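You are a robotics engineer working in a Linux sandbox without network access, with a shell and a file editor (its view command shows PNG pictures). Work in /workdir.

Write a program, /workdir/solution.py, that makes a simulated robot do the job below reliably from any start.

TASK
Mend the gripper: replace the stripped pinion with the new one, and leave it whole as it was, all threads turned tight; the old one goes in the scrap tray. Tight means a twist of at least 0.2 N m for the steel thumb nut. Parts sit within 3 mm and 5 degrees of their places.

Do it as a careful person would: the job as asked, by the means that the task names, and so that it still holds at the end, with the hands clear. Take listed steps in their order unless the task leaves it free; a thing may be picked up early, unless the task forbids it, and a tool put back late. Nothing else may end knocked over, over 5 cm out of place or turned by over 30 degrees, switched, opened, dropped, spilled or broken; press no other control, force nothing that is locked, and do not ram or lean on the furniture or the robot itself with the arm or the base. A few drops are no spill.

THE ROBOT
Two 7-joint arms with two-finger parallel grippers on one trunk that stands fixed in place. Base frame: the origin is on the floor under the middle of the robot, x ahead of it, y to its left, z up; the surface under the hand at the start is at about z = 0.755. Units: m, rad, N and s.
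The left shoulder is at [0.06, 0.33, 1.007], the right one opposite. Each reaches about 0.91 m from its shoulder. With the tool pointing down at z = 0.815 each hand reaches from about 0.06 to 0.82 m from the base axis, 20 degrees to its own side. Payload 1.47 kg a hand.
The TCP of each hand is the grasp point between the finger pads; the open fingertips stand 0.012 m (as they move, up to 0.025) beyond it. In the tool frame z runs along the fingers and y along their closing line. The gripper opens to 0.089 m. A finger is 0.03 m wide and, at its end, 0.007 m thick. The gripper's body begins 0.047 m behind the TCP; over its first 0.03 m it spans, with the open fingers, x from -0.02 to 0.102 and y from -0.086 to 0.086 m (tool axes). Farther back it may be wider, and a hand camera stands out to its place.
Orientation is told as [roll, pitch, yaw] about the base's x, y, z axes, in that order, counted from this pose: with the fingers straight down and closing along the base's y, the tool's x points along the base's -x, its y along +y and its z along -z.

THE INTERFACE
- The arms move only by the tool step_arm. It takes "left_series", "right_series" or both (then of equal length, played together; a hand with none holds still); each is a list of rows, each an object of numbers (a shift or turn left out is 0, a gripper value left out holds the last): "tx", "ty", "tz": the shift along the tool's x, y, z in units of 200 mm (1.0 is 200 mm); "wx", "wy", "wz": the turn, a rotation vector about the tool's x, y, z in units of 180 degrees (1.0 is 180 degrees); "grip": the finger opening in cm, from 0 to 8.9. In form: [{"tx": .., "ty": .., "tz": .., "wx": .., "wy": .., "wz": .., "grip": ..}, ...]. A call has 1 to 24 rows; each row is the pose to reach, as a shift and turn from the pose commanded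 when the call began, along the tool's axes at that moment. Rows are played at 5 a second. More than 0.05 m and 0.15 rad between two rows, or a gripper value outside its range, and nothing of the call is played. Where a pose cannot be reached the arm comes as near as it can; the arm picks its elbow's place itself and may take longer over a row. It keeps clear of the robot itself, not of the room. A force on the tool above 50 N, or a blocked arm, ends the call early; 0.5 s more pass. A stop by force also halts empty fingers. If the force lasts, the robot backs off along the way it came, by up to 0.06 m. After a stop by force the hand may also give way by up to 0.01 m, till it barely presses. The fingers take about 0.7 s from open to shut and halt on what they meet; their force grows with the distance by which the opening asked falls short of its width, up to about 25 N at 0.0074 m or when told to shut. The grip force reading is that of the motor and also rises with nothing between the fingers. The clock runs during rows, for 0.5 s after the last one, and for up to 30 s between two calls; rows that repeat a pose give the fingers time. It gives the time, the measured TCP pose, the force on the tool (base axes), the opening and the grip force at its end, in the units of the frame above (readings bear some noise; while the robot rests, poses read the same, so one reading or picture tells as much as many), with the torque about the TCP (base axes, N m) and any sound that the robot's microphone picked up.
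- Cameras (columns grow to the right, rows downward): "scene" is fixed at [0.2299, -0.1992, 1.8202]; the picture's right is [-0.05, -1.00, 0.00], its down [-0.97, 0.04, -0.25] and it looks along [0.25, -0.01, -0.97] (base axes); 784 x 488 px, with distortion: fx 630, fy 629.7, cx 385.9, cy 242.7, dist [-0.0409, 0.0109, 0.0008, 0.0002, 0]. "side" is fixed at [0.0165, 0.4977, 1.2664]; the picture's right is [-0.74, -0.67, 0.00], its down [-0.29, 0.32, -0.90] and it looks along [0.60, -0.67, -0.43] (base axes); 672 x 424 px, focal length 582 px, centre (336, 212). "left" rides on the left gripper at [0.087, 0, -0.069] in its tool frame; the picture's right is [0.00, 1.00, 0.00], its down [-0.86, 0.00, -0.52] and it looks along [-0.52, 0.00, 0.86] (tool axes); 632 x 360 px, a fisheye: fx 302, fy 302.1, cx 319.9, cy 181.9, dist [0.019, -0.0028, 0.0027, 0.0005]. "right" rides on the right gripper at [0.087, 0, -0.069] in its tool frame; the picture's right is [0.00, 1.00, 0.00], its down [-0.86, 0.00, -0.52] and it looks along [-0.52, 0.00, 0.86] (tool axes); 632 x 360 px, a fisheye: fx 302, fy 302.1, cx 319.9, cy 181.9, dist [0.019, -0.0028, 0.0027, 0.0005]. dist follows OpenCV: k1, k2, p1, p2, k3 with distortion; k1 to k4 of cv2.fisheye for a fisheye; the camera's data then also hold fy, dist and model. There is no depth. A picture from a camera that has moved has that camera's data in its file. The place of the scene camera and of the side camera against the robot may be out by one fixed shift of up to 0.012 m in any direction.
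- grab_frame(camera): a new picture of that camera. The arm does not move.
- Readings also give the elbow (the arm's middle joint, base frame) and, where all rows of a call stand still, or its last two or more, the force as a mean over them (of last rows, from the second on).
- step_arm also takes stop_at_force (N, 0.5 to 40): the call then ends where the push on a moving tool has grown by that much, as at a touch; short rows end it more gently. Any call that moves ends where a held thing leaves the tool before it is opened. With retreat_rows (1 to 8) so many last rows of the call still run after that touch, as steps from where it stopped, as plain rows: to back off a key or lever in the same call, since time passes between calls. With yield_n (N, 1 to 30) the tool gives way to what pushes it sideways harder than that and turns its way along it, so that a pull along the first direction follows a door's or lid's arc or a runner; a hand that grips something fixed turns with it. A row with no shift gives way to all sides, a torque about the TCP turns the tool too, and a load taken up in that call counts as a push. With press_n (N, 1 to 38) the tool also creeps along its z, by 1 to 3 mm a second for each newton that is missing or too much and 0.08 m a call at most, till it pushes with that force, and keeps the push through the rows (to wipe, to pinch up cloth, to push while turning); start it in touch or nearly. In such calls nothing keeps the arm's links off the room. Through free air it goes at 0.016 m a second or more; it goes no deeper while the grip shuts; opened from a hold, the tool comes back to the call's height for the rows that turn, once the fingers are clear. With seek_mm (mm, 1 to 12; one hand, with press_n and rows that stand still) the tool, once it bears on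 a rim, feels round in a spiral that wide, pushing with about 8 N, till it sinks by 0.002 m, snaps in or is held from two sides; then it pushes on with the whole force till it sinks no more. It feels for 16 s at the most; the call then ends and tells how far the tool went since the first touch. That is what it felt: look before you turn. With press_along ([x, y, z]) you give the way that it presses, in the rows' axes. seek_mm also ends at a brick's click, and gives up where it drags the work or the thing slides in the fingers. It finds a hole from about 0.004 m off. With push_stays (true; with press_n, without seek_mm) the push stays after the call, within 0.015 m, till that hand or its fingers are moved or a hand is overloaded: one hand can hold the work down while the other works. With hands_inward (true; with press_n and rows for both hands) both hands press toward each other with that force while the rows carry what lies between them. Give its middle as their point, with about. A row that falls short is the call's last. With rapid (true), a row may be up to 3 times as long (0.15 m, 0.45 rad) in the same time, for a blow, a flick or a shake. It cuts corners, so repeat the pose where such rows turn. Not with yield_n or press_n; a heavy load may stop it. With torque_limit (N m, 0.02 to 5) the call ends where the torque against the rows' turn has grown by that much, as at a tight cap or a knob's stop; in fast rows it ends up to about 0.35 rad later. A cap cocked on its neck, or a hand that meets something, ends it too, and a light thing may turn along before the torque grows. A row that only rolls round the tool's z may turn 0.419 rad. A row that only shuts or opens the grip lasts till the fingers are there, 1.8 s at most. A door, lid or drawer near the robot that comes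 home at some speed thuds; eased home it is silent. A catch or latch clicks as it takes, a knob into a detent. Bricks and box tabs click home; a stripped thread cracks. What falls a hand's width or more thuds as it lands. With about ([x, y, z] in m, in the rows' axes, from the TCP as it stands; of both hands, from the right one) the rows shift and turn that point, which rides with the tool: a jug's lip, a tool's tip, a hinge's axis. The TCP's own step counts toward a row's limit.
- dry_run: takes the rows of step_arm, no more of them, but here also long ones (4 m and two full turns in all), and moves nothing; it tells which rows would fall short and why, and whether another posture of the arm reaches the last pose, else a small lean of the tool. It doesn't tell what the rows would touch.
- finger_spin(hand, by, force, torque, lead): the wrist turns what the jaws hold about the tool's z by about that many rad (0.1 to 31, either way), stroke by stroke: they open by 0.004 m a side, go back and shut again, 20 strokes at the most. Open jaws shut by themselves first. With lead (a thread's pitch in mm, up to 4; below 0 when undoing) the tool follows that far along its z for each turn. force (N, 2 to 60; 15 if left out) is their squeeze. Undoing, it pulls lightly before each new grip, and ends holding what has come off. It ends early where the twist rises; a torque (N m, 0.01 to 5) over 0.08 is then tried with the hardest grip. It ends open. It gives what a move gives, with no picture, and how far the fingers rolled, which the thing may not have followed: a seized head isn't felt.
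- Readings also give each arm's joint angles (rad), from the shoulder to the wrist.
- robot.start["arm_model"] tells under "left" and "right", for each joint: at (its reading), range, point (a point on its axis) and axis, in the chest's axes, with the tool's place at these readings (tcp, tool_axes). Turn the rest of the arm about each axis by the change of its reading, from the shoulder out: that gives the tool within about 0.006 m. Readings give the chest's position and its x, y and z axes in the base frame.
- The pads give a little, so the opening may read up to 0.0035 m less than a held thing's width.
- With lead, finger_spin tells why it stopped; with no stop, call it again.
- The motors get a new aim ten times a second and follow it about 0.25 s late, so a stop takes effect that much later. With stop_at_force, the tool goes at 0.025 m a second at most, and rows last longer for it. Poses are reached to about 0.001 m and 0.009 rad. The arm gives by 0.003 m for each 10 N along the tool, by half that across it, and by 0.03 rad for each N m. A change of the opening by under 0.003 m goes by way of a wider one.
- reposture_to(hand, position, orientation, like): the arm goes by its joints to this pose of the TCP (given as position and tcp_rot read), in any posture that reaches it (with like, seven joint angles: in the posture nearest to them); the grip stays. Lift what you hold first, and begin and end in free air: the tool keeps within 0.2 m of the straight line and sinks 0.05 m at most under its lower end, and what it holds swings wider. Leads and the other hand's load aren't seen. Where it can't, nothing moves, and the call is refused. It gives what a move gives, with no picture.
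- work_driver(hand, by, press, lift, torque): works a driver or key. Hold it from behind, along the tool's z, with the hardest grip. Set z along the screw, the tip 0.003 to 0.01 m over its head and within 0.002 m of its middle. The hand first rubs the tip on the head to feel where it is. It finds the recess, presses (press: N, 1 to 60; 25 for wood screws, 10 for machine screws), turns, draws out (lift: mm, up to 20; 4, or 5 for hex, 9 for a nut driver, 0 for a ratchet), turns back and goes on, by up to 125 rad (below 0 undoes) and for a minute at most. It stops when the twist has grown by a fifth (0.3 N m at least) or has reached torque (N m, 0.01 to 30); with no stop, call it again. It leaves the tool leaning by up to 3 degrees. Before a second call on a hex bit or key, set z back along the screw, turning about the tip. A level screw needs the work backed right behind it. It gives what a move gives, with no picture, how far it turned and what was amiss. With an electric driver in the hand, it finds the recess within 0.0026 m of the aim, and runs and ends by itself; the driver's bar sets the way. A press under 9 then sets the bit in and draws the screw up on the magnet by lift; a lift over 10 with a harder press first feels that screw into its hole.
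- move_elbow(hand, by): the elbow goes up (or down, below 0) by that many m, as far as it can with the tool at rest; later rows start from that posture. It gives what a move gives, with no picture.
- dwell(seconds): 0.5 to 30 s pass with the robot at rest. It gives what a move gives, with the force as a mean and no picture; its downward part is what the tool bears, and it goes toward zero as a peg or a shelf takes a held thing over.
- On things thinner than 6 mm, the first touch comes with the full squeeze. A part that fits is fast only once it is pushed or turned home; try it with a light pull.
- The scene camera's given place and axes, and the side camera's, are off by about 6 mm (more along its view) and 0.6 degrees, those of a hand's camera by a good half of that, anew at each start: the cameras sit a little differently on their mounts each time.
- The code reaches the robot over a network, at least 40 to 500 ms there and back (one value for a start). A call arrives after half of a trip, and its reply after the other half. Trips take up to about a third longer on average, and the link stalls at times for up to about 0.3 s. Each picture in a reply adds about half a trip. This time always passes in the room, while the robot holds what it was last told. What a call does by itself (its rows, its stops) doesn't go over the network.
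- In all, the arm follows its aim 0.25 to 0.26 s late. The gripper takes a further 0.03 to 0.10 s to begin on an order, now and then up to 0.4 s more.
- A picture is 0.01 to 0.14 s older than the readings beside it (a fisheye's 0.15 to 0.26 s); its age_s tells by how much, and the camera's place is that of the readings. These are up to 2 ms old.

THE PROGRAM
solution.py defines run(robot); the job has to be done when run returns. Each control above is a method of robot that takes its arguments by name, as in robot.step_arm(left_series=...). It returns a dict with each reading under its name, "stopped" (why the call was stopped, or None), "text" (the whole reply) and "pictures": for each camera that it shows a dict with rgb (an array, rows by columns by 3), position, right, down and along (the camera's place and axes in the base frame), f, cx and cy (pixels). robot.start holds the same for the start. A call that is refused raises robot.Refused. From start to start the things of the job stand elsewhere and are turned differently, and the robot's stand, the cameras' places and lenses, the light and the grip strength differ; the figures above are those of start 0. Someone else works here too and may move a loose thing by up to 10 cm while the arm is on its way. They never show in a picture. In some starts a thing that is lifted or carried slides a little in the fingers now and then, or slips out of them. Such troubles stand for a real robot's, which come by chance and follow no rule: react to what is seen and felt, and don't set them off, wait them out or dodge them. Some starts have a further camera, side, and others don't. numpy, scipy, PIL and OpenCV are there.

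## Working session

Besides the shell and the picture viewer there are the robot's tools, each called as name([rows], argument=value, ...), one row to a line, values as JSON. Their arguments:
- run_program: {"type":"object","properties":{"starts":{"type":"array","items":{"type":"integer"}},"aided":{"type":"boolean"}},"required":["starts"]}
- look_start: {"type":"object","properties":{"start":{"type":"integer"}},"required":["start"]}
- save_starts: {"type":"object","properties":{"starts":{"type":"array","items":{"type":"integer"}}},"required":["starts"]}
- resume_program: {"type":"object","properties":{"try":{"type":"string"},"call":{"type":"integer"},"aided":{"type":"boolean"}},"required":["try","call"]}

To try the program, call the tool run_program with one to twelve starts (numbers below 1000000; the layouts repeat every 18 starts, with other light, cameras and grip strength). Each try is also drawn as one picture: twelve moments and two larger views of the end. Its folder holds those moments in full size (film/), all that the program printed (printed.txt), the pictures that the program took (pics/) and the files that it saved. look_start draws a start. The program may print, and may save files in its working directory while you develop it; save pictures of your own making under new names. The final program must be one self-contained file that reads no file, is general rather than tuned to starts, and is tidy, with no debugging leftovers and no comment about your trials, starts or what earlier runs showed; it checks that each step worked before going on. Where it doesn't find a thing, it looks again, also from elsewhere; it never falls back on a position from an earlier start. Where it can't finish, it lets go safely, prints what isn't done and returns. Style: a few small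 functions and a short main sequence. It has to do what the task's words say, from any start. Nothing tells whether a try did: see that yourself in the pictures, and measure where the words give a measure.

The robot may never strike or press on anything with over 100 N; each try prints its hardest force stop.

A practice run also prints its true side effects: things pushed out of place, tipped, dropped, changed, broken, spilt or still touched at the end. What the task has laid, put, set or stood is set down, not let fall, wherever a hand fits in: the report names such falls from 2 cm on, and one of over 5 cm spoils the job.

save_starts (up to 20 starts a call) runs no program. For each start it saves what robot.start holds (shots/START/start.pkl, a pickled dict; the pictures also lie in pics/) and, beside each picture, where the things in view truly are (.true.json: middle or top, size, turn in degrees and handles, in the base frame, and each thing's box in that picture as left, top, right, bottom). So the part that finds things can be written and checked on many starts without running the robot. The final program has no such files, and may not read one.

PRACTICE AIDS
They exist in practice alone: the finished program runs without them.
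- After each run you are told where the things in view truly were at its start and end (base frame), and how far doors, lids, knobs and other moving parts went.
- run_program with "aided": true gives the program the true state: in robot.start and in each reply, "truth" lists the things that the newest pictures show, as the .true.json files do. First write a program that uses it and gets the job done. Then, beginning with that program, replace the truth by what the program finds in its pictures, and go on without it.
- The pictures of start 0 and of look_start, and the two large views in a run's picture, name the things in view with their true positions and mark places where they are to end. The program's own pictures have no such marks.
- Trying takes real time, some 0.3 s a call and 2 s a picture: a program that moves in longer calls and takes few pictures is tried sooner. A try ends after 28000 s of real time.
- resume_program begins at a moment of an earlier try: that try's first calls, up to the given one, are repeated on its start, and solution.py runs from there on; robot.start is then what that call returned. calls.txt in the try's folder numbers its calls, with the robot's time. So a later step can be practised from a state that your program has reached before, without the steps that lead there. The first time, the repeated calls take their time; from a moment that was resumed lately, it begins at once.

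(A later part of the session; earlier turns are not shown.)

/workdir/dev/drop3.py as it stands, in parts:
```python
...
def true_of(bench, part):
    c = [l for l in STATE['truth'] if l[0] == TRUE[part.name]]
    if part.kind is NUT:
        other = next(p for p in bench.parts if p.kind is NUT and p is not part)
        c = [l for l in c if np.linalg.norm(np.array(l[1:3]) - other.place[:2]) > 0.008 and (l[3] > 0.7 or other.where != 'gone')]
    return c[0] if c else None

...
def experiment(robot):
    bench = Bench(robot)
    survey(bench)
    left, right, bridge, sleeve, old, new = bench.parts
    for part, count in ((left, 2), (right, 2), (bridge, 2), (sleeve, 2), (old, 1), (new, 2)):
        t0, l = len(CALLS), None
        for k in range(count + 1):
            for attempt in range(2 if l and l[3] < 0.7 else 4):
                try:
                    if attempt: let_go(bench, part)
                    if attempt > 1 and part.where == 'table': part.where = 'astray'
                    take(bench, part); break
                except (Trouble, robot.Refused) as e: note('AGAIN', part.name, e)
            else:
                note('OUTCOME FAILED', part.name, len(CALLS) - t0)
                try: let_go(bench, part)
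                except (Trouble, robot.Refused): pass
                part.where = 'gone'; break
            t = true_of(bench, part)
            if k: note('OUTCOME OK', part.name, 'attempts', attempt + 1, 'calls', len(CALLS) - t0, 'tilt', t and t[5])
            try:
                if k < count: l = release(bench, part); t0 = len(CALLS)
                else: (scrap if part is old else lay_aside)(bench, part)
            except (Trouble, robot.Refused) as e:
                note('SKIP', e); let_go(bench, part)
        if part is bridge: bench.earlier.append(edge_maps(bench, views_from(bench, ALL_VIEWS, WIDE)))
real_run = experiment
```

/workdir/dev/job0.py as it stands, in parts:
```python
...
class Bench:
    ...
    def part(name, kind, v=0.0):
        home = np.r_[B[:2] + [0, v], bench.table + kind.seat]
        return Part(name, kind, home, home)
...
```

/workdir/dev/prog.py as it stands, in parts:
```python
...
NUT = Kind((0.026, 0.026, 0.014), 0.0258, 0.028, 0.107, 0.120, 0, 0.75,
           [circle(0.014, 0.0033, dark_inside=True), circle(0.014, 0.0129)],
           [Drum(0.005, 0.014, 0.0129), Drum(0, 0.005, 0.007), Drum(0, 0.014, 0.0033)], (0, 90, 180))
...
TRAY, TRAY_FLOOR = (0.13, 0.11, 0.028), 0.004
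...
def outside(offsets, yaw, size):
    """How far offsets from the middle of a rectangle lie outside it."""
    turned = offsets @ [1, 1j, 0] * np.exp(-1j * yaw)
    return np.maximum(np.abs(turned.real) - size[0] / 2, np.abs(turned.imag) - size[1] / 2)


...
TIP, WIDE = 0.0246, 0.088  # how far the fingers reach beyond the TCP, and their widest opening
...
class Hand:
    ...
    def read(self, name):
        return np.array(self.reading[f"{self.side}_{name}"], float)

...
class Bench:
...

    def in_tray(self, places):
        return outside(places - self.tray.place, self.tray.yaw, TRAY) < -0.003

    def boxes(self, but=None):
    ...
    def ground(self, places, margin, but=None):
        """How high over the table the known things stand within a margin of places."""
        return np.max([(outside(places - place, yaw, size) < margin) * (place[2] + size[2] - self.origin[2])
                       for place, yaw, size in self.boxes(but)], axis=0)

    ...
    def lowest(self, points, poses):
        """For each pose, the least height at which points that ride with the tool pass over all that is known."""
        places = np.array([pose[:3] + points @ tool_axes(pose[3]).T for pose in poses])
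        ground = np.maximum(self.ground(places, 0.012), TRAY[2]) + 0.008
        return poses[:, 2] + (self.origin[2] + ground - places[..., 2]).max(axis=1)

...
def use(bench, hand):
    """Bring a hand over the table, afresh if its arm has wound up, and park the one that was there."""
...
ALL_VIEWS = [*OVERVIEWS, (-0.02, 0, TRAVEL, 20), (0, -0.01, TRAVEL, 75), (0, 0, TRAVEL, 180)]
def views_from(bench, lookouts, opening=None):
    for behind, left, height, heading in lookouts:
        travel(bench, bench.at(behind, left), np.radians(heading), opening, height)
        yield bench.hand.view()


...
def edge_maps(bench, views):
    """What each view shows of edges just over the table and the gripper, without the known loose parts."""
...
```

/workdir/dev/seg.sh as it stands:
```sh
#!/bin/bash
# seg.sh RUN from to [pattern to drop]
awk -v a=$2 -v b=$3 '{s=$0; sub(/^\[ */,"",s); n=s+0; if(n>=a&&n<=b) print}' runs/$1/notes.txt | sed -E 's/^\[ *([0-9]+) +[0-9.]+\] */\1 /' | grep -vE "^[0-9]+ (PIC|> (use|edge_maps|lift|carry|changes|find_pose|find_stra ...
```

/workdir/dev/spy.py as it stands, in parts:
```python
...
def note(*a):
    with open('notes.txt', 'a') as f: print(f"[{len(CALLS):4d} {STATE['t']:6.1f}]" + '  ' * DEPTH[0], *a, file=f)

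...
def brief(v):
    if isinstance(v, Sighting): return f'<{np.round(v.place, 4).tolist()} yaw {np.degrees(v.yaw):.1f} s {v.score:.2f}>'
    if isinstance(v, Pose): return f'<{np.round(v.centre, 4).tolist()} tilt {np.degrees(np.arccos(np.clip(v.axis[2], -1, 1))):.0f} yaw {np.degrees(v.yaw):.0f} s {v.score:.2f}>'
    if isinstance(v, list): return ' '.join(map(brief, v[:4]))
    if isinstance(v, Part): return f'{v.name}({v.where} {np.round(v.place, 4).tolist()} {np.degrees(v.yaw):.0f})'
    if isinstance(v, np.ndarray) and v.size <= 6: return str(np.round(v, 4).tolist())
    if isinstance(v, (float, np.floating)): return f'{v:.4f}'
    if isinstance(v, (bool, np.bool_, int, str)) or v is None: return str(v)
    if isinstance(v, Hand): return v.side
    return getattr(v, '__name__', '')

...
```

```bash
cd /workdir; cp dev/prog.py dev/prog_032.py; grep -n "TROUBLE transfer\|TROUBLE take\|TROUBLE fit\|TROUBLE lay\|TROUBLE scrap" runs/032_*/notes.txt | sed -E 's/ +/ /g' | cut -c1-170; OMP_NUM_THREADS=1 python dev/events.py 032 | cut -c1-200
```

```text
runs/032_start100/notes.txt:203:[ 214 429.3] TROUBLE take the new pinion is no longer there
runs/032_start107/notes.txt:121:[ 131 323.1] TROUBLE lay_aside the right hand was stopped in row 12 (right hand): the held thing left the tool; the commanded pose is now 
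runs/032_start92/notes.txt:326:[ 291 533.1] TROUBLE fit the right hand was stopped in row 9 (right hand): the held thing left the tool; the commanded pose is now the meas
runs/032_start92/notes.txt:368:[ 333 609.8] TROUBLE take the fingers missed the right nut
runs/032_start92/notes.txt:413:[ 371 678.7] TROUBLE take the fingers cannot get at the right nut
runs/032_start93/notes.txt:319:[ 289 496.3] TROUBLE take the right nut is not held as it should be
runs/032_start98/notes.txt:203:[ 223 407.0] TROUBLE take the new pinion is no longer there
== /workdir/runs/032_start100
  205 t419.1 SLIDE stripped pinion [0.2 0.2 1.2] tilt 1->4 {'stop_at_force': 3}
  212 t429.3 MOVED pinion [ 0.445 -0.241  0.767]->[ 0.418 -0.289  0.767] yaw -167.0->-167.0 tilt 0 hand [ 0.444 -0.236  0.934]->[ 0.447 -0.238  0.837] w 0.0321 
  213 t429.3 MOVED pinion [ 0.418 -0.289  0.767]->[ 0.409 -0.307  0.767] yaw -167.0->-167.0 tilt 0 hand [ 0.447 -0.238  0.837]->[ 0.447 -0.238  0.837] w 0.0321 
  341 t637.0 MOVED stripped pinion [0.604 0.166 0.776]->[0.604 0.144 0.777] yaw -90.0->-97.0 tilt 4 hand [0.599 0.409 0.782]->[0.618 0.031 0.905] w 0.0279 
== /workdir/runs/032_start104
  155 t328.8 SLIDE bronze sleeve [0.3 0.3 3. ] tilt 1->0 {'stop_at_force': 3}
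== /workdir/runs/032_start105
  82 t193.2 SLIDE steel thumb nut [0.5 0.5 2.8] tilt 0->0 {'stop_at_force': 3}
  294 t537.1 SLIDE bearing bridge [-0.2 -0.4 -4.5] tilt 0->0 {}
== /workdir/runs/032_start107
  130 t323.1 DROP bearing bridge [ 0.619 -0.07   0.879]->[ 0.471 -0.139  0.759] yaw -90.0->-90.0 tilt 0 hand [ 0.619 -0.069  0.901]->[ 0.458 -0.145  0.797] w 0.0256 stopped in row 12 (right hand): the
== /workdir/runs/032_start91
  114 t313.9 SLIDE steel thumb nut [0.1 0.  2.6] tilt 1->0 {'stop_at_force': 3}
  163 t408.7 SLIDE bronze sleeve [ 0.1 -1.2  2.8] tilt 0->0 {'stop_at_force': 3}
  181 t442.6 SLIDE stripped pinion [-0.6  0.4  0.1] tilt 0->4 {'stop_at_force': 3}
  279 t624.2 SLIDE steel thumb nut [ 0.2  0.5 -0.3] tilt 3->0 {'stop_at_force': 6}
== /workdir/runs/032_start92
  184 t388.7 SLIDE stripped pinion [ 0.3 -0.7 -0.2] tilt 0->3 {'stop_at_force': 3}
  290 t533.1 DROP steel thumb nut [ 0.46  -0.117  0.762]->[ 0.489 -0.108  0.762] yaw 159.0->160.0 tilt 0 hand [ 0.46  -0.118  0.783]->[ 0.557 -0.09   0.904] w 0.0235 stopped in row 9 (right hand): the
  326 t601.3 MOVED steel thumb nut [ 0.489 -0.108  0.762]->[ 0.505 -0.024  0.762] yaw 160.0->158.0 tilt 0 hand [ 0.488 -0.106  0.845]->[ 0.489 -0.106  0.814] w 0.0387 
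== /workdir/runs/032_start93
  284 t491.6 MOVED steel thumb nut [0.655 0.177 0.762]->[0.705 0.19  0.762] yaw -2.0->-1.0 tilt 0 hand [0.655 0.177 0.828]->[0.656 0.177 0.801] w 0.0389 
== /workdir/runs/032_start95
  133 t284.9 SLIDE steel thumb nut [-0.9 -0.4  2.5] tilt 0->0 {'stop_at_force': 3}
  149 t310.1 SLIDE bearing bridge [-0.2 -0.4  0.8] tilt 3->0 {'stop_at_force': 3}
  178 t353.6 SLIDE bronze sleeve [-0.1  0.2  2.9] tilt 0->0 {'stop_at_force': 3}
  191 t372.3 SLIDE stripped pinion [ 1.1  0.1 -2.8] tilt 0->1 {'stop_at_force': 9}
  218 t445.7 SLIDE pinion [ 0.5 -0.3 -0.4] tilt 5->0 {'stop_at_force': 3}
  326 t612.6 SLIDE steel thumb nut [-0.3 -0.4  3.9] tilt 0->0 {'press_n': 10, 'seek_mm': 5}
== /workdir/runs/032_start96
  113 t266.5 SLIDE steel thumb nut [ 0.3 -1.1  3.3] tilt 0->0 {'stop_at_force': 3}
== /workdir/runs/032_start97
  117 t283.5 SLIDE steel thumb nut [-0.1  0.2  2.6] tilt 0->0 {'stop_at_force': 3}
  169 t366.4 SLIDE bronze sleeve [0.4 0.  2.5] tilt 0->0 {'stop_at_force': 3}
  186 t393.9 SLIDE stripped pinion [0.2 0.3 2.6] tilt 0->0 {'stop_at_force': 3}
== /workdir/runs/032_start98
  221 t407.0 MOVED pinion [ 0.539 -0.131  0.767]->[ 0.56  -0.195  0.767] yaw -76.0->-76.0 tilt 0 hand [ 0.538 -0.132  0.935]->[ 0.538 -0.133  0.84 ] w 0.0319 
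  222 t407.0 MOVED pinion [ 0.56  -0.195  0.767]->[ 0.565 -0.21   0.767] yaw -76.0->-76.0 tilt 0 hand [ 0.538 -0.133  0.84 ]->[ 0.538 -0.133  0.84 ] w 0.0319 
== /workdir/runs/032_start99
```

View /workdir/runs/032_start92/film.png

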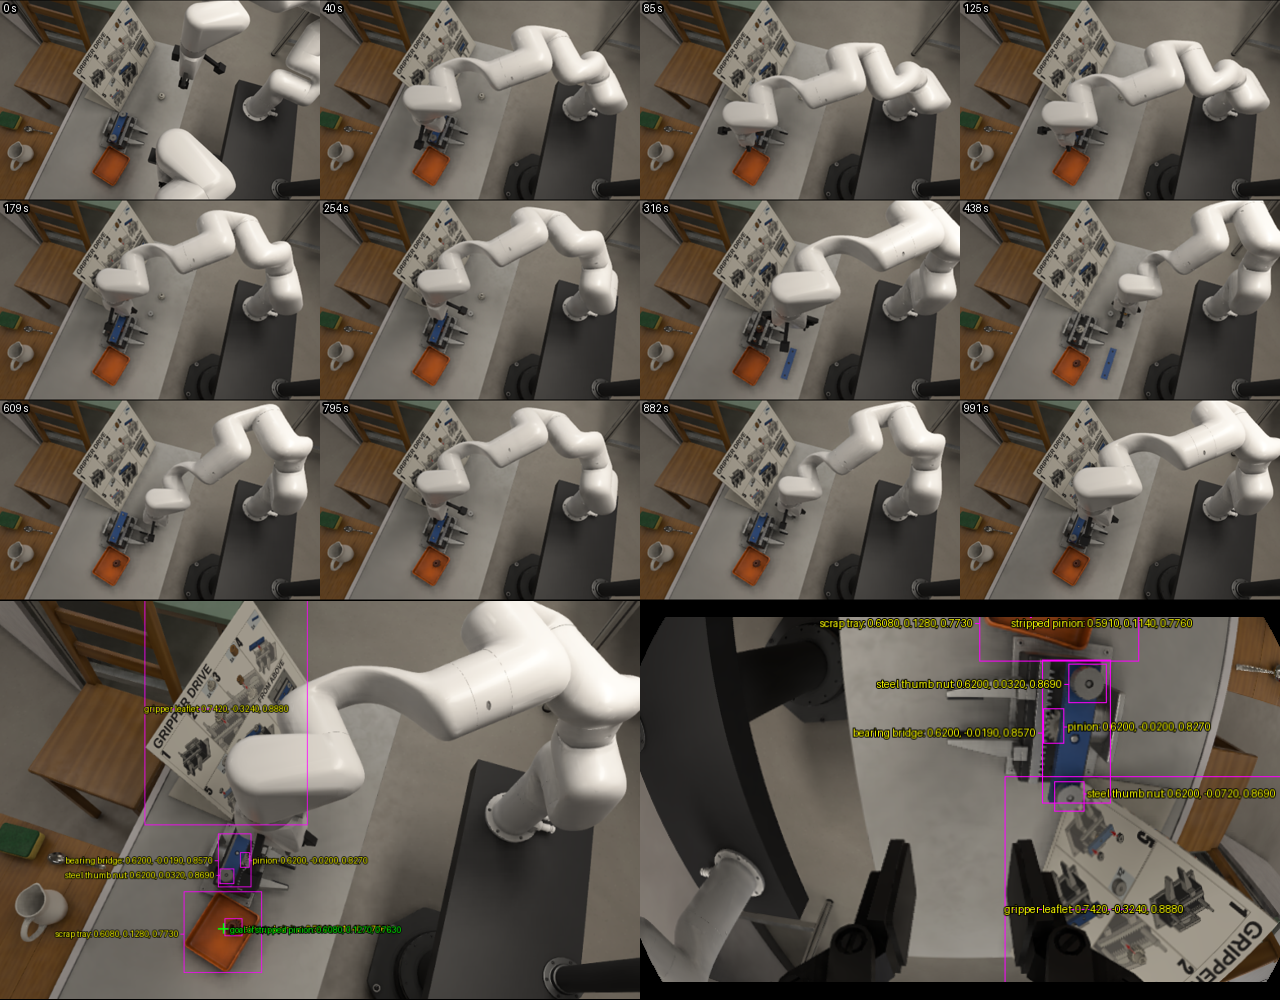

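```bash
cd /workdir && W=175 dev/seg.sh 032_start92 291 425 "find_seated|find_height|approach_loose" | head -70
```

```text
291 TROUBLE carry the right hand was stopped in row 9 (right hand): the held thing left the tool; the commanded pose is now the measured one
291 TROUBLE fit the right hand was stopped in row 9 (right hand): the held thing left the tool; the commanded pose is now the measured one
291 > let_go right nut(hand [0.46, -0.1176, 0.7549] 0)
295 > take right nut(lost [0.46, -0.1176, 0.7549] 0)
297 > recover right nut(lost [0.46, -0.1176, 0.7549] 90)
314 < changes <[0.4936, -0.0958, 0.7549] yaw 0.0 s 0.73>  cpu 1.0
321 < find_pose <[0.4886, -0.1078, 0.7619] tilt 0 yaw 6 s 1.07> TRUE [38, -36, 0] tilt 0 [0, 0, 0] tilt 0 cpu 1.9
321 < find_stray <[0.4886, -0.1078, 0.7619] tilt 0 yaw 6 s 0.78>  cpu 2.9
323 = look <[0.4889, -0.1076, 0.7549] yaw 0.0 s 1.45>  
323 = accept True right nut(astray [0.4889, -0.1076, 0.7549] 0) TRUE off [0.1, -0.4, 0.1] yaw 160.0 tilt 0 
323 > move_stray right nut(astray [0.4889, -0.1076, 0.7549] 0) <[0.4886, -0.1078, 0.7619] tilt 0 yaw 6 s 0.78>
323 = plan_grasp   
333 TROUBLE move_stray the fingers missed the right nut
333 > let_go right nut(lost [0.4889, -0.1076, 0.7549] 0)
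336 > take right nut(lost [0.4889, -0.1076, 0.7549] 0)
338 > recover right nut(lost [0.4889, -0.1076, 0.7549] 90)
355 < changes <[0.5016, -0.0198, 0.7549] yaw 0.0 s 0.58> <[0.4816, -0.2558, 0.7549] yaw 0.0 s 0.33>  
362 < find_pose <[0.5046, -0.0238, 0.7619] tilt 0 yaw -6 s 0.99> TRUE [22, -120, 0] tilt 0 [0, 0, 0] tilt 0 cpu 2.6
369 < find_pose <[0.4826, -0.2553, 0.7678] tilt 90 yaw 186 s 0.01> TRUE [44, 111, -6] tilt 0 [22, 231, -6] tilt 0 
369 < find_stray <[0.5046, -0.0238, 0.7619] tilt 0 yaw -6 s 0.57>  cpu 4.3
371 = look <[0.5043, -0.0239, 0.7549] yaw 0.0 s 1.41>  
371 = accept True right nut(astray [0.5043, -0.0239, 0.7549] 0) TRUE off [0.7, -0.1, 0.1] yaw 158.0 tilt 0 
371 > move_stray right nut(astray [0.5043, -0.0239, 0.7549] 0) <[0.5046, -0.0238, 0.7619] tilt 0 yaw -6 s 0.57>
371 TROUBLE plan_grasp the fingers cannot get at the right nut
371 TROUBLE move_stray the fingers cannot get at the right nut
371 > let_go right nut(astray [0.5043, -0.0239, 0.7549] 0)
373 > take right nut(astray [0.5043, -0.0239, 0.7549] 0)
373 > recover right nut(astray [0.5043, -0.0239, 0.7549] 0)
379 < find_pose <[0.5043, -0.0244, 0.7619] tilt 0 yaw -6 s 1.04> TRUE [23, -120, 0] tilt 0 [1, 0, 0] tilt 0 cpu 2.6
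379 < find_stray <[0.5043, -0.0244, 0.7619] tilt 0 yaw -6 s 1.04>  cpu 2.6
381 = look <[0.5044, -0.024, 0.7549] yaw 0.0 s 1.46>  
381 = accept True right nut(astray [0.5044, -0.024, 0.7549] 0) TRUE off [0.6, 0.0, 0.1] yaw 158.0 tilt 0 
381 > move_stray right nut(astray [0.5044, -0.024, 0.7549] 0) <[0.5043, -0.0244, 0.7619] tilt 0 yaw -6 s 1.04>
381 = plan_grasp   
391 = free_spot [0.5596, -0.2158, 0.7549]  
391 > set_down right nut(hand [0.5044, -0.024, 0.7549] 0) [0.5596, -0.2158, 0.7549] 1.5708 0.0100
393 STOP [0.5587, -0.2143, 0.7868] stopped in row 10 (right hand): the force on the tool changed by as much as was asked; the commanded pose now 
398 < set_down None right nut(astray [0.5596, -0.2158, 0.7549] 90) TRUE off [-0.6, -2.2, 0.1] yaw 149.0 tilt 0 
404 < find_pose <[0.5581, -0.2173, 0.7619] tilt 0 yaw -6 s 1.13> TRUE [-31, 73, 0] tilt 0 [1, -1, 0] tilt 0 
404 < find_stray <[0.5581, -0.2173, 0.7619] tilt 0 yaw -6 s 1.13>  
406 = look <[0.5582, -0.217, 0.7549] yaw 0.0 s 1.47>  
406 = accept True right nut(astray [0.5582, -0.217, 0.7549] 0) TRUE off [0.8, -1.0, 0.1] yaw 149.0 tilt 0 
409 = look <[0.5585, -0.2178, 0.7549] yaw 0.0 s 1.66>  
409 = accept True right nut(table [0.5585, -0.2178, 0.7549] 0) TRUE off [0.5, -0.2, 0.1] yaw 149.0 tilt 0 
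409 > reach_for right nut(table [0.5585, -0.2178, 0.7549] 0) 1.5708
418 = find_edges <[0.558, -0.2179, 0.7549] yaw 0.0 s 1.79>  
418 < take None offset [0.0006, -0.0003, 0.0277] turn -90.0 cpu 4.9
418 > fit right nut(hand [0.5585, -0.2178, 0.7549] 0)
424 > press_home right right nut(hand [0.5585, -0.2178, 0.7549] 0) 0.8956
424 STOP [0.6199, -0.0726, 0.8959] stopped in row 5 (right hand): the force on the tool changed by as much as was asked; the commanded pose now l
425 < press_home None short 0.3 
425 > screw_tight right nut(seat [0.6196, -0.0718, 0.8619] 0)
```

```bash
cd /workdir && W=175 dev/seg.sh 032_start93 278 345 "approach_loose" | head -50; W=175 dev/seg.sh 032_start95 196 250 "approach_loose" | head -40
```

```text
279 = find_height <[0.5195, 0.0803, 0.854] yaw 89.4 s 0.69>  cpu 3.7
279 < find_seated True bridge(seat [0.5198, 0.0803, 0.8531] 89) TRUE off [0.2, -0.3, -0.6] yaw -90.0 tilt 0 cpu 3.8
279 < fit None offset [-0.0001, -0.0001, 0.0272] turn -0.1 cpu 4.0
279 > transfer right nut(table [0.6558, 0.1763, 0.7551] 90) fit
279 > take right nut(table [0.6558, 0.1763, 0.7551] 90)
279 > find_loose right nut(table [0.6558, 0.1763, 0.7551] 90)
281 = look <[0.655, 0.1772, 0.7551] yaw 0.0 s 1.27>  
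281 = accept True right nut(table [0.655, 0.1772, 0.7551] 0) TRUE off [-0.0, -0.2, -0.1] yaw -2.0 tilt 0 
281 < find_loose True  
284 = look <[0.6553, 0.1769, 0.7551] yaw 0.0 s 1.50>  
284 = accept True right nut(table [0.6553, 0.1769, 0.7551] 0) TRUE off [-0.3, 0.1, -0.1] yaw -2.0 tilt 0 
284 > reach_for right nut(table [0.6553, 0.1769, 0.7551] 0) 1.5708
289 > let_go right nut(table [0.6553, 0.1769, 0.7551] 0)
292 > take right nut(table [0.6553, 0.1769, 0.7551] 0)
292 > find_loose right nut(table [0.6553, 0.1769, 0.7551] 0)
294 = look <[0.7051, 0.1903, 0.7551] yaw 0.0 s 1.07>  
294 = accept True right nut(table [0.7051, 0.1903, 0.7551] 0) TRUE off [-0.1, -0.3, -0.1] yaw -1.0 tilt 0 
296 = look <[0.705, 0.1905, 0.7551] yaw 0.0 s 1.25>  
296 = accept True right nut(table [0.705, 0.1905, 0.7551] 0) TRUE off [-0.0, -0.5, -0.1] yaw -1.0 tilt 0 
296 < find_loose True  
299 = look <[0.7042, 0.1904, 0.7551] yaw 0.0 s 1.42>  
299 = accept True right nut(table [0.7042, 0.1904, 0.7551] 0) TRUE off [0.8, -0.4, -0.1] yaw -1.0 tilt 0 
299 > reach_for right nut(table [0.7042, 0.1904, 0.7551] 0) 1.5708
305 = find_edges <[0.7043, 0.1897, 0.7551] yaw 0.0 s 1.37>  
305 < take None offset [-0.0011, -0.0004, 0.0283] turn -90.0 
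305 > fit right nut(hand [0.7042, 0.1904, 0.7551] 0)
307 = find_height <[0.5201, 0.0264, 0.8824] yaw -0.1 s 1.42>  
310 > press_home left right nut(hand [0.7042, 0.1904, 0.7551] 0) 0.8964
310 STOP [0.5199, 0.0291, 0.8961] stopped in row 5 (left hand): the force on the tool changed by as much as was asked; the commanded pose now li
311 < press_home None short -0.3 
311 > screw_tight right nut(seat [0.5197, 0.0283, 0.8621] 0)
319 > turn_nut right nut(seat [0.5197, 0.0283, 0.8621] 0) -56.5487
198 < set_down None stripped pinion(astray [0.3799, 0.4424, 0.759] 90) TRUE off [0.1, -0.4, 0.0] yaw -90.0 tilt 0 
199 = find_tray True  
199 = look <[0.3797, 0.443, 0.759] yaw -0.6 s 0.81>  
199 = accept True stripped pinion(table [0.3797, 0.443, 0.759] -1) TRUE off [0.3, -1.0, 0.0] yaw -90.0 tilt 0 
199 > transfer new pinion(table [0.513, 0.2383, 0.755] 4) fit
199 > take new pinion(table [0.513, 0.2383, 0.755] 4)
199 > find_loose new pinion(table [0.513, 0.2383, 0.755] 4)
201 = look <[0.5113, 0.2391, 0.755] yaw 6.1 s 0.62>  
201 = accept True new pinion(table [0.5113, 0.2391, 0.755] 6) TRUE off [-1.3, -1.1, 4.0] yaw -94.0 tilt 16 
201 < find_loose True  
201 > recover new pinion(astray [0.5113, 0.2391, 0.755] 6)
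207 < find_pose <[0.5098, 0.2386, 0.7724] tilt 20 yaw 6 s 0.63> TRUE [0, -1, -1] tilt 16 cpu 20.3
207 < find_stray <[0.5098, 0.2386, 0.7724] tilt 20 yaw 6 s 0.63>  cpu 20.3
207 > move_stray new pinion(astray [0.5098, 0.2386, 0.755] 6) <[0.5098, 0.2386, 0.7724] tilt 20 yaw 6 s 0.63>
207 = plan_grasp   
216 = free_spot [0.5799, 0.2424, 0.755]  
216 > set_down new pinion(hand [0.5098, 0.2386, 0.755] 6) [0.5799, 0.2424, 0.755] -1.5708 0.3584
218 STOP [0.58, 0.2417, 0.7939] stopped in row 10 (left hand): the force on the tool changed by as much as was asked; the commanded pose now l
223 < set_down None new pinion(astray [0.5799, 0.2424, 0.755] -90) TRUE off [0.1, -6.4, 0.0] yaw 168.0 tilt 0 
229 < find_pose <[0.5799, 0.2369, 0.767] tilt 0 yaw -6 s 0.71> TRUE [0, -1, 0] tilt 0 cpu 9.5
229 < find_stray <[0.5799, 0.2369, 0.767] tilt 0 yaw -6 s 0.71>  cpu 9.5
231 = look <[0.5797, 0.2366, 0.755] yaw 78.2 s 1.03>  
231 = accept True new pinion(astray [0.5797, 0.2366, 0.755] 78) TRUE off [0.3, -0.6, 0.0] yaw 168.0 tilt 0 
234 = look <[0.58, 0.236, 0.755] yaw 78.2 s 0.98>  
234 = accept True new pinion(table [0.58, 0.236, 0.755] 78) TRUE off [0.0, -0.0, 0.0] yaw 168.0 tilt 0 
234 > reach_for new pinion(table [0.58, 0.236, 0.755] 78) 1.5708
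246 = find_edges <[0.5801, 0.2361, 0.755] yaw 78.2 s 1.18>  
246 < take None offset [0.0002, -0.0002, 0.0381] turn -11.8 cpu 32.1
246 > fit new pinion(hand [0.58, 0.236, 0.755] 78)
248 = find_height <[0.4208, 0.2275, 0.8705] yaw 89.9 s 1.27>  
```

```bash
cd /workdir && grep -h HEARD runs/032_*/notes.txt | sed -E 's/.*HEARD//' | sort | uniq -c; python - <<'E'
s=open('dev/prog.py').read()
def rep(a,b,n=1):
    global s
    assert s.count(a)==n,(s.count(a),a)
    s=s.replace(a,b)
rep('''        ground = np.maximum(self.ground(places, 0.012), TRAY[2]) + 0.008
''','''        ground = np.maximum(self.ground(places, 0.012), TRAY[2] + 0.015 * self.in_tray(places, 0.02)) + 0.008
''')
rep('''    def in_tray(self, places):
        return outside(places - self.tray.place, self.tray.yaw, TRAY) < -0.003
''','''    def in_tray(self, places, margin=-0.003):
        return outside(places - self.tray.place, self.tray.yaw, TRAY) < margin
''')
open('dev/prog.py','w').write(s)

s=open('dev/spy.py').read()
rep("    if isinstance(v, list): return","    if isinstance(v, (list, tuple)): return")
open('dev/spy.py','w').write(s)

s=open('dev/drop3.py').read()
rep("""        c = [l for l in c if np.linalg.norm(np.array(l[1:3]) - other.place[:2]) > 0.008 and (l[3] > 0.7 or other.where != 'gone')]
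""","""        c = [l for l in c if np.linalg.norm(np.array(l[1:3]) - other.place[:2]) > 0.008]
""")
rep("""                part.where = 'gone'; break
""","""                t = true_of(bench, part); note('LEFT AT', t and np.round(np.array(t[1:4]) - bench.origin, 3).tolist(), t and t[4:])
                part.where = 'gone'
                if t: part.place = np.array(t[1:4])
                use(bench, bench.hands[0]); bench.earlier.append(edge_maps(bench, views_from(bench, ALL_VIEWS, WIDE)))
                if part.kind is not NUT and t and t[3] > bench.origin[2] + 0.05: return
                break
""")
rep("range(2 if l and l[3] < 0.7 else 4)","range(1 if not l or l[3] < 0.7 else 3)")
rep("        if part is bridge: bench.earlier","        if part is bridge: use(bench, bench.hands[0]); bench.earlier")
open('dev/drop3.py','w').write(s)
E
cat dev/prog.py dev/spy.py dev/drop3.py > solution.py && python -c "import ast;ast.parse(open('solution.py').read())"
```

```text
(no output)
```

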